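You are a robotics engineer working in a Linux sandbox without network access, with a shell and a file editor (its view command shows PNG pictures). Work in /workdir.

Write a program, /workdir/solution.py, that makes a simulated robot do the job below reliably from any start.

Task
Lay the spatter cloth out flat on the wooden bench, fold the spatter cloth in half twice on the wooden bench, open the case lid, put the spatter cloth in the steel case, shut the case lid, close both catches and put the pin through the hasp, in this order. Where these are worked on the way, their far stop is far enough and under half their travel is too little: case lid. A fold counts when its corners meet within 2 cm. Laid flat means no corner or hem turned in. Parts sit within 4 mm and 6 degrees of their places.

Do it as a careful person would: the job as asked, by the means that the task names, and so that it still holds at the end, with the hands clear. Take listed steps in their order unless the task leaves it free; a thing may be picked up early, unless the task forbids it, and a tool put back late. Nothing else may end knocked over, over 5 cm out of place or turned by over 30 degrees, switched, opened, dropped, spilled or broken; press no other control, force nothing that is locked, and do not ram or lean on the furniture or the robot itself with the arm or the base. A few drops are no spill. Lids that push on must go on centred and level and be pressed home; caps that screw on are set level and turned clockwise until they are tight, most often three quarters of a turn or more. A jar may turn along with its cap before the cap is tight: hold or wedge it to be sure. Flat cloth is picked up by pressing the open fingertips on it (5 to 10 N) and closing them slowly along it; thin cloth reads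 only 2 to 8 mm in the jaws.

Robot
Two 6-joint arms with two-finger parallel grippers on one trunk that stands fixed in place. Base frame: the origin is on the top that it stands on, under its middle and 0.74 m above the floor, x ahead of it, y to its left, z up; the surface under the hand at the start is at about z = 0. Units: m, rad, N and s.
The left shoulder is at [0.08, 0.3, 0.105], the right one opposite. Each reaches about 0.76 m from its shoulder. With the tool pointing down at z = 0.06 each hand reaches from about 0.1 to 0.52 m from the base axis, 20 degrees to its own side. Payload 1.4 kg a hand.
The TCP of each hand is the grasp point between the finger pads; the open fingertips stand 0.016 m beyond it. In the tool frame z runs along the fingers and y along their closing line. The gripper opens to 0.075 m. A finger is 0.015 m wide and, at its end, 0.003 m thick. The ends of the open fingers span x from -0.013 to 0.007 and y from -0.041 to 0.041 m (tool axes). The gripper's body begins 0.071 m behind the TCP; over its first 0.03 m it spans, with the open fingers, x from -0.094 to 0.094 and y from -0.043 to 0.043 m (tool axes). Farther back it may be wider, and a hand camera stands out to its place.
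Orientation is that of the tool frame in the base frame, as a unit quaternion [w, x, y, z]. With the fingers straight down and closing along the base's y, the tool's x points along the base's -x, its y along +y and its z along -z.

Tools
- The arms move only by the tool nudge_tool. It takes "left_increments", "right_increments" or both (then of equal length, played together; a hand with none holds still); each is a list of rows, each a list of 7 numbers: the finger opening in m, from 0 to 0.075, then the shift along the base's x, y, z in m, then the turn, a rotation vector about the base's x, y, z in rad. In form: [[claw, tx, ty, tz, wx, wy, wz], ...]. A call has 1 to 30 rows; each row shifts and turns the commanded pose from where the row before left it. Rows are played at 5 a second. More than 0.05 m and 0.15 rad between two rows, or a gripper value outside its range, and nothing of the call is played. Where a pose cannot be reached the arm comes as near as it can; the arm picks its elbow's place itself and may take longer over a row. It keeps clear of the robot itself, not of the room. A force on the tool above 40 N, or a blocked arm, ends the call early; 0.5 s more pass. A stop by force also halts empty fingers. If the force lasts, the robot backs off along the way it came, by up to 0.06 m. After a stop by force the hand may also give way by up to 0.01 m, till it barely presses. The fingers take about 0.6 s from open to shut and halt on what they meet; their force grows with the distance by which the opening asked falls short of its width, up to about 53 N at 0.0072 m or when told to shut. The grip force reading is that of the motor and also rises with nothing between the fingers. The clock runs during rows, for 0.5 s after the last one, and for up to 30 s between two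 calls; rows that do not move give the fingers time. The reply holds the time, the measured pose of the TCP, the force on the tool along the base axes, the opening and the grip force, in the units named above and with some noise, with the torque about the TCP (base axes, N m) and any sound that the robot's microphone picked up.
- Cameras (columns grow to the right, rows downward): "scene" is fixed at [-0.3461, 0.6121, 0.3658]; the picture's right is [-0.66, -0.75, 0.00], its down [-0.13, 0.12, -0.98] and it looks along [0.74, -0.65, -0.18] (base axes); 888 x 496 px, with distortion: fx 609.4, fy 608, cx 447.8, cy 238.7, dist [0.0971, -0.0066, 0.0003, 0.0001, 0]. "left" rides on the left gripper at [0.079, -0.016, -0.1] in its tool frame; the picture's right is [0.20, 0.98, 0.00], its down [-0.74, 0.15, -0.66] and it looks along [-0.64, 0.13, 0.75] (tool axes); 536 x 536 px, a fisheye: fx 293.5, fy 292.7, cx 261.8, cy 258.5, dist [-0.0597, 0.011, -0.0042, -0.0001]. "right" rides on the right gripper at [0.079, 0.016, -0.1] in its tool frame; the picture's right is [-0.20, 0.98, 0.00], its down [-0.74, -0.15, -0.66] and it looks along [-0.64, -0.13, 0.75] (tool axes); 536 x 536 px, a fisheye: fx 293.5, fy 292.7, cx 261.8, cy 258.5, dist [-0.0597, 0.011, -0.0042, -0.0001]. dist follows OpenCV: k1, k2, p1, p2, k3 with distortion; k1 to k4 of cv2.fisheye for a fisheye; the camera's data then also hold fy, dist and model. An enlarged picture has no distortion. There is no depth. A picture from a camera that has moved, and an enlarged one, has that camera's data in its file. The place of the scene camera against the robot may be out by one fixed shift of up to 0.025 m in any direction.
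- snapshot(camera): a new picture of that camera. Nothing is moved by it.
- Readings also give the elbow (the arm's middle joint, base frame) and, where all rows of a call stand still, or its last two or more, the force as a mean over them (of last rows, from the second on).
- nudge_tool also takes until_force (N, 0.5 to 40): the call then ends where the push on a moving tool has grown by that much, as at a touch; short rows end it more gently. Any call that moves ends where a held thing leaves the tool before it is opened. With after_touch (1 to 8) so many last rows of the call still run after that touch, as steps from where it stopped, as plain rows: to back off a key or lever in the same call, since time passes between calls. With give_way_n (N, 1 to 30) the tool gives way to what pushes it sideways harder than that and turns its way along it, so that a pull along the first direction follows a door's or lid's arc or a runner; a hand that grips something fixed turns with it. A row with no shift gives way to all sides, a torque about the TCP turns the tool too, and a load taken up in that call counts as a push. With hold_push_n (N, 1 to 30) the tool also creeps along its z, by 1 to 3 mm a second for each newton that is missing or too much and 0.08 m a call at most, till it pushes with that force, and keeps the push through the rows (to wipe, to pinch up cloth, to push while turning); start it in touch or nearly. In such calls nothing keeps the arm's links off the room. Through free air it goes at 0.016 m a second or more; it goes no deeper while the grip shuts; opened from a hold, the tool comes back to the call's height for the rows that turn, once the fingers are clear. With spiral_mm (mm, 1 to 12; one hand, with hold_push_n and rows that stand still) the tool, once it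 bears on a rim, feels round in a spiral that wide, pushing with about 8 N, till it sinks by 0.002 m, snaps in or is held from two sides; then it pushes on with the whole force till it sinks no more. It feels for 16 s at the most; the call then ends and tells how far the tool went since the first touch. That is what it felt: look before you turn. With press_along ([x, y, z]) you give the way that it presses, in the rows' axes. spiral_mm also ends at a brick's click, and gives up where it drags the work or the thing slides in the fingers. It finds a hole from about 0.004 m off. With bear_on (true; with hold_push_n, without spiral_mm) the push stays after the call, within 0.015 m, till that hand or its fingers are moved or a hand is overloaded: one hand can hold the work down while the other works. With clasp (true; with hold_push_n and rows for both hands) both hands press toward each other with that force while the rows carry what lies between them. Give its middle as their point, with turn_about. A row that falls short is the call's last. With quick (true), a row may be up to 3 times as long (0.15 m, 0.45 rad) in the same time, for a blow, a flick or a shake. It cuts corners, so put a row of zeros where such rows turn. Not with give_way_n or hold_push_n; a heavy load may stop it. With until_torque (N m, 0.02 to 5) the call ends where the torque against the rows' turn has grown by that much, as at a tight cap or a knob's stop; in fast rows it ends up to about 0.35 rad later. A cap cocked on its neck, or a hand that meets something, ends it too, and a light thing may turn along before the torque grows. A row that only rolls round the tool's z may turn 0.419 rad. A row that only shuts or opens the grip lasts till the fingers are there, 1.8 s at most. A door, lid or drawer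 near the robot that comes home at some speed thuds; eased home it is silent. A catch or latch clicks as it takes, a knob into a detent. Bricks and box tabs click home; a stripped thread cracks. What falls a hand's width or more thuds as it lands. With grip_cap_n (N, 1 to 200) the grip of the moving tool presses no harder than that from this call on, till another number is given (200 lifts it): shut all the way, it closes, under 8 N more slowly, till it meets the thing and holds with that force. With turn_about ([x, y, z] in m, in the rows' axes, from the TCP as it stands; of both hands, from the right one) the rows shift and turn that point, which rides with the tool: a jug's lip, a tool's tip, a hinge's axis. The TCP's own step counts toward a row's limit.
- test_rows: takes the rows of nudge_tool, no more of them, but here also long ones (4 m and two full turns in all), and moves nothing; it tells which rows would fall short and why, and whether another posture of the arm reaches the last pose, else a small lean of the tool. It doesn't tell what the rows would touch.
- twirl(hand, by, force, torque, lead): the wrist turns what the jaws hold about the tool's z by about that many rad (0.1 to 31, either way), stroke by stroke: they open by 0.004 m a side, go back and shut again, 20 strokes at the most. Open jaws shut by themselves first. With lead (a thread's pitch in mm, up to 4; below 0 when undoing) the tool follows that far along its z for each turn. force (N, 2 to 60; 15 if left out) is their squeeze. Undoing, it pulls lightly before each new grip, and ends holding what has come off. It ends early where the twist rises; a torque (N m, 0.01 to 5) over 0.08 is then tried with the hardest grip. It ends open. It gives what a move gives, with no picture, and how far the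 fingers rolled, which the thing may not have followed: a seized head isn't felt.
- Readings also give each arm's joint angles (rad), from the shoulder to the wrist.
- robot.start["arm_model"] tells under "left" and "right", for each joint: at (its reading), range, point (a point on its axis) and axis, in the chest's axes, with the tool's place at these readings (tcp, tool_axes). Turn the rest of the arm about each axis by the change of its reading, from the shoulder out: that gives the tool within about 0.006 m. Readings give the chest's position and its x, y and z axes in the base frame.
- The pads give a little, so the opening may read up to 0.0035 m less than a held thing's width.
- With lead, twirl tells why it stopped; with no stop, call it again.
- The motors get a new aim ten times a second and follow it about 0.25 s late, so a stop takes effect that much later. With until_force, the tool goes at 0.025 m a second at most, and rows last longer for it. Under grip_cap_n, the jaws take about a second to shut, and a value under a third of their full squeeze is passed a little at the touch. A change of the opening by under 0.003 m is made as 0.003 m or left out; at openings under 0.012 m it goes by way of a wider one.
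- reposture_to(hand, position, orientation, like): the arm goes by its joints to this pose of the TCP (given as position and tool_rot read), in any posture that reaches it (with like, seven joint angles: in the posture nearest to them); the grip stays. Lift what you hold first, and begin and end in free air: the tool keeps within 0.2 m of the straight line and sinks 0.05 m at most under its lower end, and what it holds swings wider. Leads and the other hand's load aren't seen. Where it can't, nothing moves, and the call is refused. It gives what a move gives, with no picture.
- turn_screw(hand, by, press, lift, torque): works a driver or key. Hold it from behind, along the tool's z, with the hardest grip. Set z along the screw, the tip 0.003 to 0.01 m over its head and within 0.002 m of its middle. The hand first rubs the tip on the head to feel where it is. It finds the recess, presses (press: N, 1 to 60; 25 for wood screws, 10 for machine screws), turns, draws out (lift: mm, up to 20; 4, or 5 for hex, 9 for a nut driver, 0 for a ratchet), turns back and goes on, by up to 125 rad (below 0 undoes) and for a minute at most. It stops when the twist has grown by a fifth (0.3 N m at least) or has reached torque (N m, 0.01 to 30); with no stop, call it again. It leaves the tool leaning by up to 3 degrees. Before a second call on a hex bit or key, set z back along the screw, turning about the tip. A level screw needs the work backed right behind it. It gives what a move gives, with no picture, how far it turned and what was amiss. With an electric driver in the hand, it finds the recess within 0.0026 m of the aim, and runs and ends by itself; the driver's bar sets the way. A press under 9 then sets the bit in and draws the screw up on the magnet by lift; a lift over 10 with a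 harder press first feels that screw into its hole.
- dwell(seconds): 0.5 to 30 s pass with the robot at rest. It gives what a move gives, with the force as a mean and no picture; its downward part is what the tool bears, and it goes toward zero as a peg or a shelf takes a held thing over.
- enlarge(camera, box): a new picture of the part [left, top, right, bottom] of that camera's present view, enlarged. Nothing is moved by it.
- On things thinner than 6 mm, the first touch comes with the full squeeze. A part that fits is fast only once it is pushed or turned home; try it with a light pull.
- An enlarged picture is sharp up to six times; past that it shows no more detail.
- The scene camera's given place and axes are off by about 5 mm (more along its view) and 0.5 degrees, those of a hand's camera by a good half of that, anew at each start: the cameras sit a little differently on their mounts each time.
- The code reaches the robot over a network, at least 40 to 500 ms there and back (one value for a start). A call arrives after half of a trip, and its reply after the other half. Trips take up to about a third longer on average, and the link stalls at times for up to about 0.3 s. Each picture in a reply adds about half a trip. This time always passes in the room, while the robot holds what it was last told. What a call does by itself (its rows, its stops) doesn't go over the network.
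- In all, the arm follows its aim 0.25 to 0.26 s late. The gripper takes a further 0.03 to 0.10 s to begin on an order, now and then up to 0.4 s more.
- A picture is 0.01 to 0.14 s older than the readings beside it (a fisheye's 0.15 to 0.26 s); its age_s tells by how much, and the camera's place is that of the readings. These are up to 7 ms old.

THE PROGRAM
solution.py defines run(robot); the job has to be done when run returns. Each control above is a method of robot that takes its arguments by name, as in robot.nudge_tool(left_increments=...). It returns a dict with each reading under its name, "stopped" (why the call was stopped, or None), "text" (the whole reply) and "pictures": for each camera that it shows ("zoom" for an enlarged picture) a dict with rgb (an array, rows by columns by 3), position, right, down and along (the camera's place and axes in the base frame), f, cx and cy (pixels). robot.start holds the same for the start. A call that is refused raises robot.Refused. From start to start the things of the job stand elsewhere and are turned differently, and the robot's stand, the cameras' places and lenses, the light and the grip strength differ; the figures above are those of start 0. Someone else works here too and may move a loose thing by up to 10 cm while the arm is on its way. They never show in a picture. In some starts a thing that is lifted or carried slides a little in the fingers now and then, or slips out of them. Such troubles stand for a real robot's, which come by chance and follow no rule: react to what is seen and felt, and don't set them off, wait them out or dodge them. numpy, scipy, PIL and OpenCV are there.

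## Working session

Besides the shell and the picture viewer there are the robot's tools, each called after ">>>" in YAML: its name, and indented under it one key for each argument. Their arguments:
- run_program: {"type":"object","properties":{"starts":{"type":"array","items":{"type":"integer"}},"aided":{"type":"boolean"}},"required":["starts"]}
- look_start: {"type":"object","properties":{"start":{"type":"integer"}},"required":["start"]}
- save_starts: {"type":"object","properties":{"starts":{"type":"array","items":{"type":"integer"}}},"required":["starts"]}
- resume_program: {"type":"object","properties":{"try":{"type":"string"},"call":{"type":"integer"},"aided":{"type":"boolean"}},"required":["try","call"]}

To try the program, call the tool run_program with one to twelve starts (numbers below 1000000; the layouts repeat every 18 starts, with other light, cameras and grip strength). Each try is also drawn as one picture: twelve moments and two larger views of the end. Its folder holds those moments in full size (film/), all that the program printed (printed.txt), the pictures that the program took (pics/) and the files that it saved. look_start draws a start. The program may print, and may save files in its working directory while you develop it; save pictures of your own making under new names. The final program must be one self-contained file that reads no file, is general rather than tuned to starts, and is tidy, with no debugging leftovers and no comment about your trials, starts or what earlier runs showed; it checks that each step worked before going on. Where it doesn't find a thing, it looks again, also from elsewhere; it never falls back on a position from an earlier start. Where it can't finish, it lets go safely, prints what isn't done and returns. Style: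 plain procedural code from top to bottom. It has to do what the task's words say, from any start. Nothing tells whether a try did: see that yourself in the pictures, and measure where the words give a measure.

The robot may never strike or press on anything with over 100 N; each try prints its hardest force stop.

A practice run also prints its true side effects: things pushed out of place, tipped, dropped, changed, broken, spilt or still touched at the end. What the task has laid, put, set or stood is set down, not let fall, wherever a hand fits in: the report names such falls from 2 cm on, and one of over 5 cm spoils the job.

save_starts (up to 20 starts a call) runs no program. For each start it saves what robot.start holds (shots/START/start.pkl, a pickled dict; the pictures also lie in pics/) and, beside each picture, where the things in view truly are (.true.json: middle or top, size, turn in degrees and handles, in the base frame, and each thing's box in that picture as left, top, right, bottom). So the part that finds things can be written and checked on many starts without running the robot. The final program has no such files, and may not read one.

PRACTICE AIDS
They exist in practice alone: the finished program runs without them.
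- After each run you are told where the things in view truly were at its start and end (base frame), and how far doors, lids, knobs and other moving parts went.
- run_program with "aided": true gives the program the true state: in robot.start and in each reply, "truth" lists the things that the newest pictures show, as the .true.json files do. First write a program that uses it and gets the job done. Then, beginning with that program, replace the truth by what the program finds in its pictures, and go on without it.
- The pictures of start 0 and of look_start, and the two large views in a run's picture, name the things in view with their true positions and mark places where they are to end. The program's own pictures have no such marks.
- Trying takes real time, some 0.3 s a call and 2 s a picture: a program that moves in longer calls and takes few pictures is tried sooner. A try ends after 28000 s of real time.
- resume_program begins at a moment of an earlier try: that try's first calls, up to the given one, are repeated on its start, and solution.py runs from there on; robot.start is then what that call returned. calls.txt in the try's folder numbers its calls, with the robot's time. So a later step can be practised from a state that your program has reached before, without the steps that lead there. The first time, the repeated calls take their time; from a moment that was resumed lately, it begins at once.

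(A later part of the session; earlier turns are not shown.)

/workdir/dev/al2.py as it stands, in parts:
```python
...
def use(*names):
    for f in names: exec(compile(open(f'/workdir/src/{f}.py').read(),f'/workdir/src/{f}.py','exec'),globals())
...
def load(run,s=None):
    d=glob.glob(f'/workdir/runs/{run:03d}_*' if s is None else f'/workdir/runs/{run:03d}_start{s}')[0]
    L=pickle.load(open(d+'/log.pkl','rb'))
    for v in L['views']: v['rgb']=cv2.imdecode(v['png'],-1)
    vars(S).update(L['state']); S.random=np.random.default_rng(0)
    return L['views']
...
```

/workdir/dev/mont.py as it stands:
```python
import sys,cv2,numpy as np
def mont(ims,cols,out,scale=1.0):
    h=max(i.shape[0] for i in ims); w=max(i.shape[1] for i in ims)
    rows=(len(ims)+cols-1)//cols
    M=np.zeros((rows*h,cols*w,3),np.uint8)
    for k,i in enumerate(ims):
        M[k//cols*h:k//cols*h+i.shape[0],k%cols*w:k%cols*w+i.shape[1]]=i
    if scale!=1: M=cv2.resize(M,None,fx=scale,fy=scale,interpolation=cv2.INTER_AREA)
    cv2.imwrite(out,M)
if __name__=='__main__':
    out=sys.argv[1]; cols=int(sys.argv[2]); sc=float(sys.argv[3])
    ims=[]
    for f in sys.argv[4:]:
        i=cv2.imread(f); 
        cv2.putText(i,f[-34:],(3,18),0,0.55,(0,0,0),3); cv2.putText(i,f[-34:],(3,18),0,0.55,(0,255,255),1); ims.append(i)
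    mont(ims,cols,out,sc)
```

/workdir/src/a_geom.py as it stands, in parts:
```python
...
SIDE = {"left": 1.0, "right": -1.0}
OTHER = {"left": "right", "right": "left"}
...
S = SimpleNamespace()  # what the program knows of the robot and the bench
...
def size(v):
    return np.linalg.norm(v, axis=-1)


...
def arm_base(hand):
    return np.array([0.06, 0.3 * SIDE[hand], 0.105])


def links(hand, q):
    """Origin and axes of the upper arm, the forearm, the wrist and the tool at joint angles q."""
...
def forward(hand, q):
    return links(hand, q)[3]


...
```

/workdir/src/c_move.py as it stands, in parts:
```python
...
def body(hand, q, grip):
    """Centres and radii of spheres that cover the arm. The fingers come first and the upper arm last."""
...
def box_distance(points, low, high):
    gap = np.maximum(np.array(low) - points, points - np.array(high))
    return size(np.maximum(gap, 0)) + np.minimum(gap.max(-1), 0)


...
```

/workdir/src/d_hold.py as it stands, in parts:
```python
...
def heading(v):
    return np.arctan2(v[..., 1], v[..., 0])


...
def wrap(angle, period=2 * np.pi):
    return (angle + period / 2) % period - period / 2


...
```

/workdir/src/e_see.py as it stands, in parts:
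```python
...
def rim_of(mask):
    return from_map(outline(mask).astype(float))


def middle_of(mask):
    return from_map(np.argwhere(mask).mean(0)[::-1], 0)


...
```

>>> run_program:
  starts: [17]
  aided: true

```text
start 17: the program ran to its end; ended at 97 s after 200 calls; force stops 0; side effects: none; picture: runs/019_start17/film.png
truly, at the start (base frame, m): spatter cloth middle [0.3, -0.147, 0.019], its own corners [[0.337, -0.094, 0.001], [0.374, -0.229, 0.001], [0.361, -0.15, 0.062], [0.203, -0.057, 0.001]], 27% lying open; wooden bench top [0.245, 0.3, 0.0], turned 90.0 degrees; case lid middle [0.32, 0.188, 0.054], turned to -0.0 degrees (shut 0.0, open 102.0); steel case top [0.32, 0.195, 0.004], turned 0.0 degrees; locking pin middle [0.078, 0.104, 0.008], turned -110.0 degrees; bracket rib middle [0.385, 0.44, 0.041], turned -90.0 degrees; box leaflet middle [0.539, -0.21, 0.133], turned -90.0 degrees; steel case middle [0.306, 0.183, 0.025], turned 0.0 degrees; clamp nut middle [0.295, 0.432, 0.022], turned -90.0 degrees; tee weld sample middle [0.245, -0.365, 0.022], turned -90.0 degrees; clamp strap middle [0.325, 0.49, 0.025], turned -90.0 degrees; corner weld sample middle [0.245, -0.445, 0.022], turned -90.0 degrees; clamp nut middle [0.22, 0.432, 0.022], turned -90.0 degrees; far case catch middle [0.39, 0.047, 0.03], turned to 50.0 degrees (shut 0.0, open 50.0); butt weld sample middle [0.16, -0.339, 0.018], turned -90.0 degrees; clamp strap middle [0.325, 0.546, 0.025], turned -90.0 degrees
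truly, at the end (base frame, m): spatter cloth middle [0.3, -0.147, 0.019], its own corners [[0.337, -0.094, 0.001], [0.374, -0.229, 0.001], [0.361, -0.15, 0.062], [0.203, -0.057, 0.001]], 27% lying open; wooden bench top [0.245, 0.3, 0.0], turned 90.0 degrees; case lid middle [0.32, 0.188, 0.054], turned to -0.0 degrees (shut 0.0, open 102.0); steel case top [0.32, 0.195, 0.004], turned 0.0 degrees; locking pin middle [0.078, 0.104, 0.008], turned -110.0 degrees; tee weld sample middle [0.245, -0.365, 0.022], turned -90.0 degrees; clamp nut middle [0.295, 0.432, 0.022], turned -90.0 degrees; butt weld sample middle [0.16, -0.339, 0.018], turned -90.0 degrees; clamp nut middle [0.22, 0.432, 0.022], turned -90.0 degrees; corner weld sample middle [0.245, -0.445, 0.022], turned -90.0 degrees; lap weld sample middle [0.16, -0.402, 0.018], turned -90.0 degrees; stop pin middle [0.15, 0.434, 0.035], turned -90.0 degrees; steel case middle [0.306, 0.183, 0.025], turned 0.0 degrees; bracket rib middle [0.385, 0.44, 0.041], turned -90.0 degrees; heel pin middle [0.21, 0.49, 0.025], turned -90.0 degrees; clamp strap middle [0.325, 0.49, 0.025], turned -90.0 degrees
truly, parts that move: case lid turns from 0 (shut) to 102 (open) degrees: -0 at the start, -0 to -0 on the way, -0 at the end; far case catch turns from 0 (shut) to 50 (open) degrees: 50 at the start, 50 to 50 on the way, 50 at the end
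['stopped', 'text', 'right hand would fall short', 'truth', 'pictures'] right hand would fall short: row 26, 27, 28, 29, 30 (row 26: the arm would meet the robot's body; short by 0.004 m and 0.017 rad; no clear posture reaches the last pose from here; it does with the tool turned by [0.0, 0.262, -0.017] rad about the base axes)
['stopped', 'text', 'left hand would fall short', 'truth', 'pictures'] left hand would fall short: row 17, 18, 19, 20, 21, 22, 23, 24, 25, 26, 27, 28, 29, 30 (row 17: the arm would meet the robot's body; short by 0.005 m and 0.017 rad; no clear posture reaches the last pose from here)
['stopped', 'text', 'right hand would fall short', 'truth', 'pictures'] right hand would fall short: row 17, 18, 19, 20, 21, 22, 23, 24, 25, 26, 27, 28, 29, 30 (row 17: the arm would meet the other arm; short by 0.006 m and 0.017 rad; another posture of the arm reaches the last pose)
199
```

```bash
cd /workdir; cat > dev/e7.py <<'E'
exec(open('/workdir/dev/al2.py').read()); use('b_calib','c_move')
import re,collections
O=[o for o in pickle.load(open('runs/019_start17/probe.pkl','rb')) if o]; S.errors={h:np.zeros(17) for h in SIDE}
cnt=collections.Counter(); rows=[]
for o in O:
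    m=re.search(o['hand']+r' hand would fall short: row (\d+)[^(]*\(row \d+: ([^;]*);',o['text'])
    k=int(m[1]) if m else None; why=m[2] if m else o['text'][:40]; cnt[o['kind'],why]+=1
    if k is None: rows.append((o['kind'],'free',o['gaps'].min(0),o,None))
    elif k>7: rows.append((o['kind'],why,o['gaps'][k-1],o,k))
    else: cnt[o['kind'],'early']+=1
for k,v in sorted(cnt.items()): print(k,v)
for kind in range(4):
    for why in sorted({r[1] for r in rows}):
        R=[r for r in rows if r[0]==kind and r[1]==why]
        if R: print(kind,why,len(R),'min gap pct',np.percentile([r[2].min() for r in R],[0,10,50,90,100]).round(3),'which',np.bincount([r[2].argmin() for r in R],minlength=4))
print('worst')
for kind,why,g,o,k in sorted([r for r in rows if r[4]],key=lambda r:-r[2].min())[:28]:
    q=o['path'][k]; c,r=body(o['hand'],q,o['grip']); p,R=forward(o['hand'],q); d=size(c[:,:2])-r; j=d[:-4].argmin()
    t,tr=body(OTHER[o['hand']],o['opath'][k],o['grip']); M=size(c[:,None]-t)-r[:,None]-tr; a,b=np.unravel_index(M.argmin(),M.shape)
    print(kind,why[-10:],g.round(3),p.round(2),'mast:',j,c[j].round(2),d[j].round(3),'other:',a,b,M.min().round(3))
E
python3 dev/e7.py
```

```text
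(0, 'every row is in reach') 2
(0, "the arm would meet the robot's body") 48
(1, 'every row is in reach') 10
(1, 'the arm would meet the other arm') 1
(1, "the arm would meet the robot's body") 39
(2, 'every row is in reach') 9
(2, 'the arm would meet the other arm') 41
(3, 'every row is in reach') 16
(3, 'the arm would meet the other arm') 30
(3, "the arm would meet the robot's body") 1
0 free 2 min gap pct [-0.028 -0.027 -0.027 -0.026 -0.026] which [0 2 0 0]
0 the arm would meet the robot's body 48 min gap pct [-0.036 -0.005  0.008  0.037  0.061] which [33  7  8  0]
1 free 10 min gap pct [-0.045 -0.041 -0.031 -0.025 -0.022] which [ 0 10  0  0]
1 the arm would meet the other arm 1 min gap pct [-0.007 -0.007 -0.007 -0.007 -0.007] which [0 1 0 0]
1 the arm would meet the robot's body 39 min gap pct [-0.044 -0.035 -0.016  0.006  0.014] which [ 4 33  0  2]
2 free 9 min gap pct [-0.051 -0.045 -0.037 -0.022 -0.02 ] which [0 0 0 9]
2 the arm would meet the other arm 41 min gap pct [-0.063 -0.052 -0.034 -0.025  0.007] which [ 0  0  0 41]
3 free 16 min gap pct [-0.043 -0.038 -0.029 -0.023 -0.022] which [ 0  0  0 16]
3 the arm would meet the other arm 30 min gap pct [-0.066 -0.044 -0.032 -0.008  0.002] which [ 0  0  0 30]
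3 the arm would meet the robot's body 1 min gap pct [0.003 0.003 0.003 0.003 0.003] which [0 0 0 1]
worst
0 bot's body [0.061 0.119 0.065 0.319] [ 0.2  -0.19 -0.  ] mast: 14 [ 0.15 -0.13  0.07] 0.175 other: 25 32 0.345
0 bot's body [0.058 0.163 0.053 0.412] [ 0.19 -0.44  0.  ] mast: 28 [ 0.04 -0.23  0.35] 0.188 other: 28 28 0.432
0 bot's body [0.051 0.141 0.068 0.39 ] [ 0.12 -0.42  0.07] mast: 28 [ 0.04 -0.22  0.35] 0.168 other: 28 28 0.412
0 bot's body [0.049 0.079 0.053 0.262] [ 0.16 -0.19  0.  ] mast: 25 [ 0.16 -0.06  0.15] 0.125 other: 25 32 0.29
0 bot's body [0.037 0.141 0.046 0.39 ] [ 0.13 -0.42  0.04] mast: 28 [ 0.05 -0.21  0.34] 0.166 other: 28 28 0.409
0 bot's body [0.036 0.104 0.038 0.307] [ 0.15 -0.19 -0.  ] mast: 25 [ 0.14 -0.1   0.17] 0.129 other: 25 33 0.332
0 bot's body [0.036 0.149 0.057 0.4  ] [ 0.15 -0.24  0.11] mast: 24 [ 0.08 -0.18  0.21] 0.178 other: 24 34 0.425
0 bot's body [0.033 0.123 0.033 0.371] [ 0.19 -0.37  0.  ] mast: 28 [ 0.02 -0.2   0.34] 0.151 other: 28 28 0.395
0 bot's body [0.032 0.186 0.04  0.436] [ 0.13 -0.4   0.04] mast: 28 [ 0.04 -0.26  0.36] 0.214 other: 28 28 0.458
0 bot's body [0.033 0.214 0.031 0.464] [ 0.16 -0.38 -0.  ] mast: 28 [ 0.05 -0.29  0.37] 0.243 other: 28 28 0.487
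0 bot's body [0.03  0.131 0.065 0.357] [ 0.1  -0.17  0.08] mast: 19 [ 0.1  -0.16  0.17] 0.172 other: 25 24 0.382
0 bot's body [0.029 0.119 0.031 0.344] [ 0.15 -0.16  0.03] mast: 12 [ 0.1  -0.13  0.12] 0.151 other: 13 32 0.374
0 bot's body [0.022 0.15  0.029 0.391] [ 0.18 -0.39  0.01] mast: 28 [-0.05 -0.23  0.32] 0.18 other: 28 28 0.416
0 bot's body [0.029 0.197 0.02  0.446] [ 0.17 -0.34  0.  ] mast: 28 [ 0.04 -0.27  0.36] 0.224 other: 28 28 0.468
0 bot's body [0.02  0.224 0.028 0.473] [ 0.16 -0.36  0.  ] mast: 28 [ 0.04 -0.3   0.37] 0.254 other: 28 28 0.499
0 bot's body [0.018 0.194 0.044 0.398] [ 0.21 -0.25  0.08] mast: 20 [ 0.14 -0.21  0.18] 0.224 other: 25 9 0.423
0 bot's body [0.017 0.24  0.041 0.49 ] [ 0.16 -0.41  0.02] mast: 28 [ 0.06 -0.31  0.37] 0.261 other: 28 28 0.505
0 bot's body [0.019 0.211 0.017 0.426] [ 0.18 -0.24  0.01] mast: 28 [-0.   -0.29  0.36] 0.242 other: 24 9 0.448
0 bot's body [0.017 0.187 0.023 0.43 ] [ 0.2  -0.27  0.03] mast: 28 [-0.04 -0.27  0.34] 0.218 other: 28 28 0.456
0 bot's body [0.016 0.145 0.051 0.382] [ 0.12 -0.38  0.1 ] mast: 28 [-0.06 -0.21  0.31] 0.173 other: 28 28 0.406
1 bot's body [0.014 0.148 0.032 0.36 ] [0.16 0.15 0.06] mast: 0 [0.15 0.14 0.05] 0.203 other: 24 19 0.389
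1 bot's body [0.125 0.013 0.168 0.104] [ 0.15  0.05 -0.  ] mast: 13 [ 0.07 -0.02  0.04] 0.062 other: 25 32 0.128
1 bot's body [0.177 0.012 0.208 0.082] [ 0.15 -0.03  0.  ] mast: 27 [ 0.09 -0.04  0.23] 0.048 other: 25 33 0.107
0 bot's body [0.075 0.01  0.068 0.233] [ 0.16 -0.14 -0.  ] mast: 25 [ 0.07 -0.04  0.13] 0.036 other: 25 33 0.259
1 bot's body [0.123 0.009 0.128 0.123] [ 0.12 -0.01 -0.  ] mast: 27 [0.1  0.   0.24] 0.055 other: 25 33 0.146
0 bot's body [0.01  0.203 0.009 0.395] [ 0.18 -0.22  0.02] mast: 24 [ 0.21 -0.16  0.14] 0.245 other: 24 9 0.422
0 bot's body [0.008 0.153 0.045 0.399] [ 0.16 -0.42  0.07] mast: 28 [-0.01 -0.23  0.34] 0.181 other: 28 28 0.423
0 bot's body [0.087 0.008 0.11  0.124] [ 0.14 -0.06 -0.  ] mast: 27 [0.09 0.02 0.22] 0.049 other: 25 32 0.147
```

```bash
cd /workdir; cat >> dev/e7.py <<'E'
print('----')
for kind,why,g,o,k in sorted([r for r in rows if r[4] and 'body' in r[1] and r[2].argmin()!=1],key=lambda r:-r[2].min())[:30]:
    q=o['path'][k]; h=o['hand']; c,r=body(h,q,o['grip']); rel=c[:25]-arm_base(h)*[1,1,0]; d=size(rel-[0,0,.07])-r[:25]; j=d.argmin()
    F=size(c[:25,None]-c[-8:-4])-r[:25,None]-r[-8:-4]; U=size(c[:25,None]-c[-4:])-r[:25,None]-r[-4:]
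    print(kind,g.min().round(3),q.round(1),'base',j,rel[j].round(3),d[j].round(3),'fore',np.unravel_index(F.argmin(),F.shape)[0],F.min().round(3),'upper',*np.unravel_index(U.argmin(),U.shape),U.min().round(3))
E
python3 dev/e7.py | sed -n '/----/,$p'
```

```text
----
0 0.061 [ 0.9 -0.2  2.6  0.8  0.1 -1.8] base 15 [0.06  0.12  0.076] 0.118 fore 22 0.082 upper 15 0 0.064
0 0.053 [-1.3 -0.3  2.7  0.7 -0.3  1.7] base 14 [ 0.028 -0.122  0.055] 0.109 fore 22 0.086 upper 14 0 0.062
0 0.051 [-1.3 -0.4  2.4  1.2  0.   0.8] base 5 [ 0.054 -0.121  0.087] 0.122 fore 22 0.067 upper 18 0 0.053
0 0.049 [ 1.2 -0.1  2.5  0.9  0.1 -0.8] base 8 [0.059 0.107 0.06 ] 0.107 fore 22 0.079 upper 24 0 0.054
0 0.037 [-1.5 -0.4  2.5  1.  -0.3  0.6] base 9 [ 0.025 -0.108  0.085] 0.097 fore 22 0.077 upper 9 0 0.04
0 0.036 [ 1.2 -0.5  2.7  0.8  0.4  0.9] base 9 [0.074 0.077 0.059] 0.092 fore 22 0.082 upper 18 0 0.038
0 0.036 [ 0.3 -0.7  2.3  1.4 -0.   0.8] base 3 [0.088 0.058 0.112] 0.106 fore 22 0.058 upper 5 0 0.039
0 0.033 [-1.2 -0.5  2.8  0.7 -0.4  0.6] base 18 [ 0.063 -0.08   0.062] 0.085 fore 22 0.085 upper 23 0 0.037
0 0.032 [-1.1 -0.2  2.4  1.2  0.1  0.9] base 7 [ 0.045 -0.104  0.08 ] 0.098 fore 22 0.07 upper 9 0 0.036
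0 0.031 [-0.9 -0.1  2.5  1.1 -0.4 -1.9] base 10 [ 0.089 -0.059  0.067] 0.086 fore 22 0.07 upper 10 0 0.038
0 0.03 [ 1.  -0.7  2.5  1.2 -0.1  0.8] base 18 [0.046 0.079 0.158] 0.11 fore 22 0.07 upper 18 0 0.034
0 0.029 [ 1.  -0.8  2.7  0.8 -0.3 -0.9] base 24 [0.099 0.015 0.082] 0.081 fore 22 0.084 upper 24 0 0.033
0 0.022 [-0.6 -0.6  2.7  1.   0.3  1.8] base 11 [ 0.069 -0.074  0.07 ] 0.081 fore 22 0.076 upper 16 0 0.025
0 0.02 [-0.9 -0.2  2.6  0.9 -0.2  0.5] base 9 [ 0.067 -0.062  0.054] 0.078 fore 22 0.079 upper 18 0 0.034
0 0.02 [ 0.1 -0.1  2.6  1.1  0.1 -1.5] base 17 [ 0.096 -0.002  0.085] 0.08 fore 22 0.072 upper 17 0 0.024
0 0.018 [ 0.6 -0.8  2.5  1.2  0.  -1.7] base 10 [0.086 0.048 0.12 ] 0.091 fore 22 0.069 upper 10 0 0.022
0 0.017 [-1.6 -0.1  2.5  0.9 -0.6  0.1] base 24 [ 0.062 -0.054  0.136] 0.085 fore 22 0.078 upper 24 0 0.019
0 0.017 [-0.1 -0.3  2.6  1.1 -0.2  1.6] base 13 [ 0.081 -0.026  0.066] 0.071 fore 22 0.074 upper 13 0 0.024
0 0.017 [-0.3 -0.5  2.6  1.1 -0.2  1.5] base 11 [ 0.093 -0.006  0.079] 0.074 fore 22 0.072 upper 11 0 0.021
0 0.016 [-0.6 -0.7  2.4  1.3  0.1 -0.6] base 2 [ 0.064 -0.081  0.099] 0.099 fore 22 0.062 upper 24 1 0.018
1 0.014 [-0.2 -0.2  2.6  1.2  0.6 -1.8] base 15 [ 0.082 -0.043  0.106] 0.082 fore 22 0.067 upper 15 0 0.018
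0 0.009 [ 0.  -0.5  2.7  1.  -0.3  1.7] base 13 [ 0.077 -0.003  0.059] 0.064 fore 22 0.076 upper 14 0 0.014
0 0.008 [-0.8 -0.5  2.4  1.  -0.  -0.4] base 24 [ 0.014 -0.06   0.156] 0.085 fore 22 0.074 upper 24 0 0.01
0 0.007 [ 1.4 -0.4  2.6  0.8  0.4 -0.4] base 24 [0.067 0.038 0.119] 0.071 fore 22 0.083 upper 24 0 0.01
0 0.006 [-0.5 -0.7  2.5  0.7  0.1 -0.2] base 24 [ 0.059 -0.059  0.119] 0.076 fore 22 0.087 upper 24 0 0.007
0 0.005 [-1.   0.2  2.4  1.  -0.1 -0.1] base 24 [ 0.054 -0.063  0.124] 0.079 fore 22 0.076 upper 24 0 0.008
3 0.003 [-1.4  0.8  1.3  0.9 -0.   0.6] base 24 [ 0.136 -0.35   0.078] 0.356 fore 22 0.082 upper 24 3 0.22
0 0.003 [ 0.4  0.2  2.4  1.  -0.  -0.1] base 24 [0.075 0.032 0.122] 0.077 fore 22 0.076 upper 24 0 0.006
0 0.002 [-0.5  0.1  2.4  0.9 -0.4 -0.2] base 24 [ 0.076 -0.027  0.108] 0.069 fore 22 0.079 upper 24 0 0.003
0 0.002 [-0.  -0.3  2.6  0.9  0.2 -0.5] base 24 [ 0.028 -0.065  0.115] 0.063 fore 22 0.081 upper 24 0 0.007
```

```bash
cd /workdir; cat > dev/e8.py <<'E'
exec(open('/workdir/dev/e7.py').read().split("for k,v in sorted")[0])
from scipy.optimize import differential_evolution
# kind 0: passing poses and first failing pose
A=[r for r in rows if r[0]==0 and r[4]]
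Q0=np.array([r[3]['path'][r[4]-1] for r in A]); Q1=np.array([r[3]['path'][r[4]] for r in A]); G=np.array([r[3]['grip'] for r in A])
import re
for r,q in sorted(zip(A,Q1),key=lambda x:-x[0][2].min())[:16]:
    (sh,up),(el,fo),(sw,wr),(p,R)=links('right',q); b=arm_base('right')
    print(r[2].min().round(3),r[3]['grip'],'base in tool',((b*[1,1,.5]-p)@R).round(3),'sh in tool',((sh-p)@R).round(3),'elbow',el.round(2),'tip',p.round(3),re.search(r'short by[^;]*',r[3]['text'])[0][8:],r[4])
E
python3 dev/e8.py
```

```text
0.061 0 base in tool [-0.083  0.163 -0.051] sh in tool [-0.076  0.147 -0.105] elbow [ 0.04 -0.33  0.36] tip [ 0.205 -0.192 -0.005]  0.005 m and 0.017 rad 13
0.053 0 base in tool [-0.083 -0.155 -0.089] sh in tool [-0.065 -0.133 -0.137] elbow [ 0.04 -0.23  0.35] tip [ 0.192 -0.438  0.002]  0.006 m and 0.035 rad 11
0.051 0 base in tool [ 0.069 -0.111  0.021] sh in tool [ 0.055 -0.098 -0.031] elbow [ 0.04 -0.22  0.35] tip [ 0.122 -0.416  0.072]  0.006 m and 0.017 rad 11
0.049 0.05 base in tool [ 0.061  0.135 -0.033] sh in tool [ 0.058  0.124 -0.087] elbow [ 0.06 -0.31  0.37] tip [ 0.156 -0.194  0.002]  0.004 m and 0.017 rad 15
0.037 0.05 base in tool [ 0.075 -0.117 -0.038] sh in tool [ 0.062 -0.094 -0.087] elbow [ 0.05 -0.21  0.34] tip [ 0.133 -0.423  0.039]  0.008 m and 0.07 rad 16
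0.036 0.05 base in tool [ 0.081 -0.095 -0.079] sh in tool [ 0.049 -0.088 -0.124] elbow [ 0.02 -0.39  0.34] tip [ 0.147 -0.193 -0.002]  0.008 m and 0.052 rad 14
0.036 0 base in tool [ 0.044 -0.104  0.049] sh in tool [ 0.028 -0.085 -0.001] elbow [-0.08 -0.34  0.31] tip [ 0.148 -0.238  0.112]  0.005 m and 0.017 rad 16
0.033 0 base in tool [ 0.061 -0.101 -0.1  ] sh in tool [ 0.047 -0.068 -0.144] elbow [ 0.02 -0.2   0.34] tip [ 0.188 -0.369  0.002]  0.005 m and 0.035 rad 19
0.032 0.05 base in tool [ 0.064 -0.108  0.01 ] sh in tool [ 0.052 -0.103 -0.044] elbow [ 0.04 -0.26  0.36] tip [ 0.132 -0.402  0.039]  0.007 m and 0.017 rad 14
0.031 0.05 base in tool [-0.022  0.134 -0.021] sh in tool [-0.044  0.126 -0.072] elbow [ 0.05 -0.29  0.37] tip [ 0.161 -0.376 -0.003]  0.008 m and 0.035 rad 15
0.03 0 base in tool [ 0.058 -0.122 -0.005] sh in tool [ 0.038 -0.096 -0.051] elbow [-0.03 -0.43  0.3 ] tip [ 0.096 -0.173  0.083]  0.004 m and 0.017 rad 19
0.029 0 base in tool [ 0.075  0.119 -0.089] sh in tool [ 0.042  0.093 -0.126] elbow [-0.04 -0.44  0.29] tip [ 0.146 -0.159  0.034]  0.005 m and 0.017 rad 21
0.022 0.05 base in tool [-0.039 -0.136 -0.05 ] sh in tool [-0.048 -0.109 -0.098] elbow [-0.05 -0.23  0.32] tip [ 0.175 -0.388  0.015]  0.005 m and 0.017 rad 19
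0.02 0.05 base in tool [ 0.065 -0.093 -0.044] sh in tool [ 0.061 -0.078 -0.097] elbow [ 0.04 -0.27  0.36] tip [ 0.165 -0.335  0.003]  0.004 m and 0.0 rad 19
0.02 0 base in tool [-0.059  0.105 -0.017] sh in tool [-0.052  0.108 -0.073] elbow [ 0.04 -0.3   0.37] tip [ 0.156 -0.356  0.002]  0.008 m and 0.035 rad 21
0.018 0.05 base in tool [-0.064  0.142 -0.01 ] sh in tool [-0.059  0.111 -0.056] elbow [-0.07 -0.4   0.29] tip [ 0.207 -0.255  0.08 ]  0.005 m and 0.017 rad 18
```

```bash
cd /workdir; cat > dev/e8.py <<'E'
exec(open('/workdir/dev/e7.py').read().split("for k,v in sorted")[0])
from scipy.optimize import differential_evolution
A=[r for r in rows if r[0]<=1 and (r[4] or r[1]=='free')]
P=[];F=[]
for r in A:
    o=r[3]; h=o['hand']; k=r[4] or 31
    c,rad=body(h,o['path'],o['grip']); own=o['gaps'][:,0]
    P.append((c[max(k-3,7):k,:-4],own[max(k-3,7):k],rad[:-4]))
    if r[4]: F.append((c[k:k+1,:-4],own[k:k+1],rad[:-4]))
def cat(X): return np.concatenate([x[0] for x in X]),np.concatenate([x[1] for x in X]),X[0][2]
P,F=cat(P),cat(F)
def gap(X,p):
    c,own,r=X; m=c*[1,1,1]; m[...,1]=abs(m[...,1])
    b=(box_distance(m,[.025,.3-p[0],-1],[.095,.3+p[0],p[1]])-r).min(-1)-p[2]
    mast=(box_distance(c,[-p[3],-p[4],-1],[p[3],p[4],p[5]])-r).min(-1)-p[6]
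    return np.stack([b,mast,own-p[7]],-1)
def loss(p): return (np.maximum(gap(F,p).min(1),0)**2).sum()*4+(np.maximum(-gap(P,p).min(1),0)**2).sum()/3
r=differential_evolution(loss,[(.03,.12),(0,.15),(0,.04),(0,.08),(0,.08),(0,.5),(0,.05),(-.02,.02)],seed=0,tol=1e-4,maxiter=150)
print(r.x.round(3)); g=gap(F,r.x); print('fail',np.percentile(g.min(1),[0,10,50,90,100]).round(3),np.bincount(g.argmin(1))); print('pass',np.percentile(gap(P,r.x).min(1),[0,10,50]).round(3))
for k in range(3): print(k,np.sort(g[g.argmin(1)==k,k]*1000).round())
E
time python3 dev/e8.py
```

```text
[0.099 0.07  0.015 0.003 0.02  0.049 0.05  0.011]
fail [-0.031 -0.021 -0.012  0.006  0.02 ] [23 36 29]
pass [-0.022 -0.013 -0.002]
0 [-26. -25. -22. -17. -16. -16. -14. -13. -12. -11. -11.  -9.  -9.  -5.  -3.   1.   1.   2.   2.   5.   6.   6.   8.]
1 [-31. -26. -25. -23. -22. -21. -21. -20. -19. -18. -16. -16. -16. -15. -14. -14. -13. -13. -11.  -9.  -9.  -7.  -3.  -2.  -2.  -0.  -0.   1.   2.   3.   6.   6.   7.
   8.   9.  14.]
2 [-22. -21. -21. -20. -20. -19. -18. -17. -16. -15. -14. -14. -14. -14. -14. -13. -12. -12. -12. -10.  -9.  -5.  -2.  -1.   2.   3.   4.   5.  20.]
real	0m17.222s
user	0m17.508s
sys	0m0.052s
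```

```bash
cd /workdir; cat > dev/e9.py <<'E'
exec(open('/workdir/dev/al2.py').read()); use('b_calib','c_move','d_hold','e_see')
ST=pickle.load(open('/tmp/states.pkl','rb'))
def reach(mask):
    P=rim_of(mask)-middle_of(mask); a=np.radians(np.arange(0,360,5))
    return np.array([size(P)[abs(wrap(heading(P)-x))<.07].max() for x in a])
for s in (0,1,2,3,4,7,8,9,10,12,13,17):
    a,b=ST[s,'start'],ST[s,'turned']; S.case=a[3]
    true=np.degrees(wrap(heading(b[2][1]-b[2][3])-heading(a[2][1]-a[2][3]))); ra,rb=reach(a[0]),reach(b[0])
    c=np.array([np.corrcoef(np.roll(ra,k),rb)[0,1] for k in range(-4,30)])
    print(s,round(true),5*(c.argmax()-4),c.max().round(2),c[:9].max().round(2),'| next',np.degrees(heading(a[1][0]['inward'])).round())
E
python3 dev/e9.py
```

```text
0 58 65 0.87 -0.14 | next 141.0
1 95 90 0.75 -0.28 | next -72.0
2 71 70 0.97 -0.27 | next -43.0
3 42 55 0.9 0.17 | next 128.0
4 50 60 0.7 0.18 | next -35.0
7 76 95 0.75 0.29 | next -83.0
8 69 70 0.94 -0.35 | next -50.0
9 73 85 0.92 -0.29 | next 129.0
10 75 80 0.88 -0.37 | next 110.0
12 78 80 0.86 -0.28 | next -55.0
13 26 25 0.93 0.89 | next 117.0
17 74 70 0.97 -0.36 | next 121.0
```

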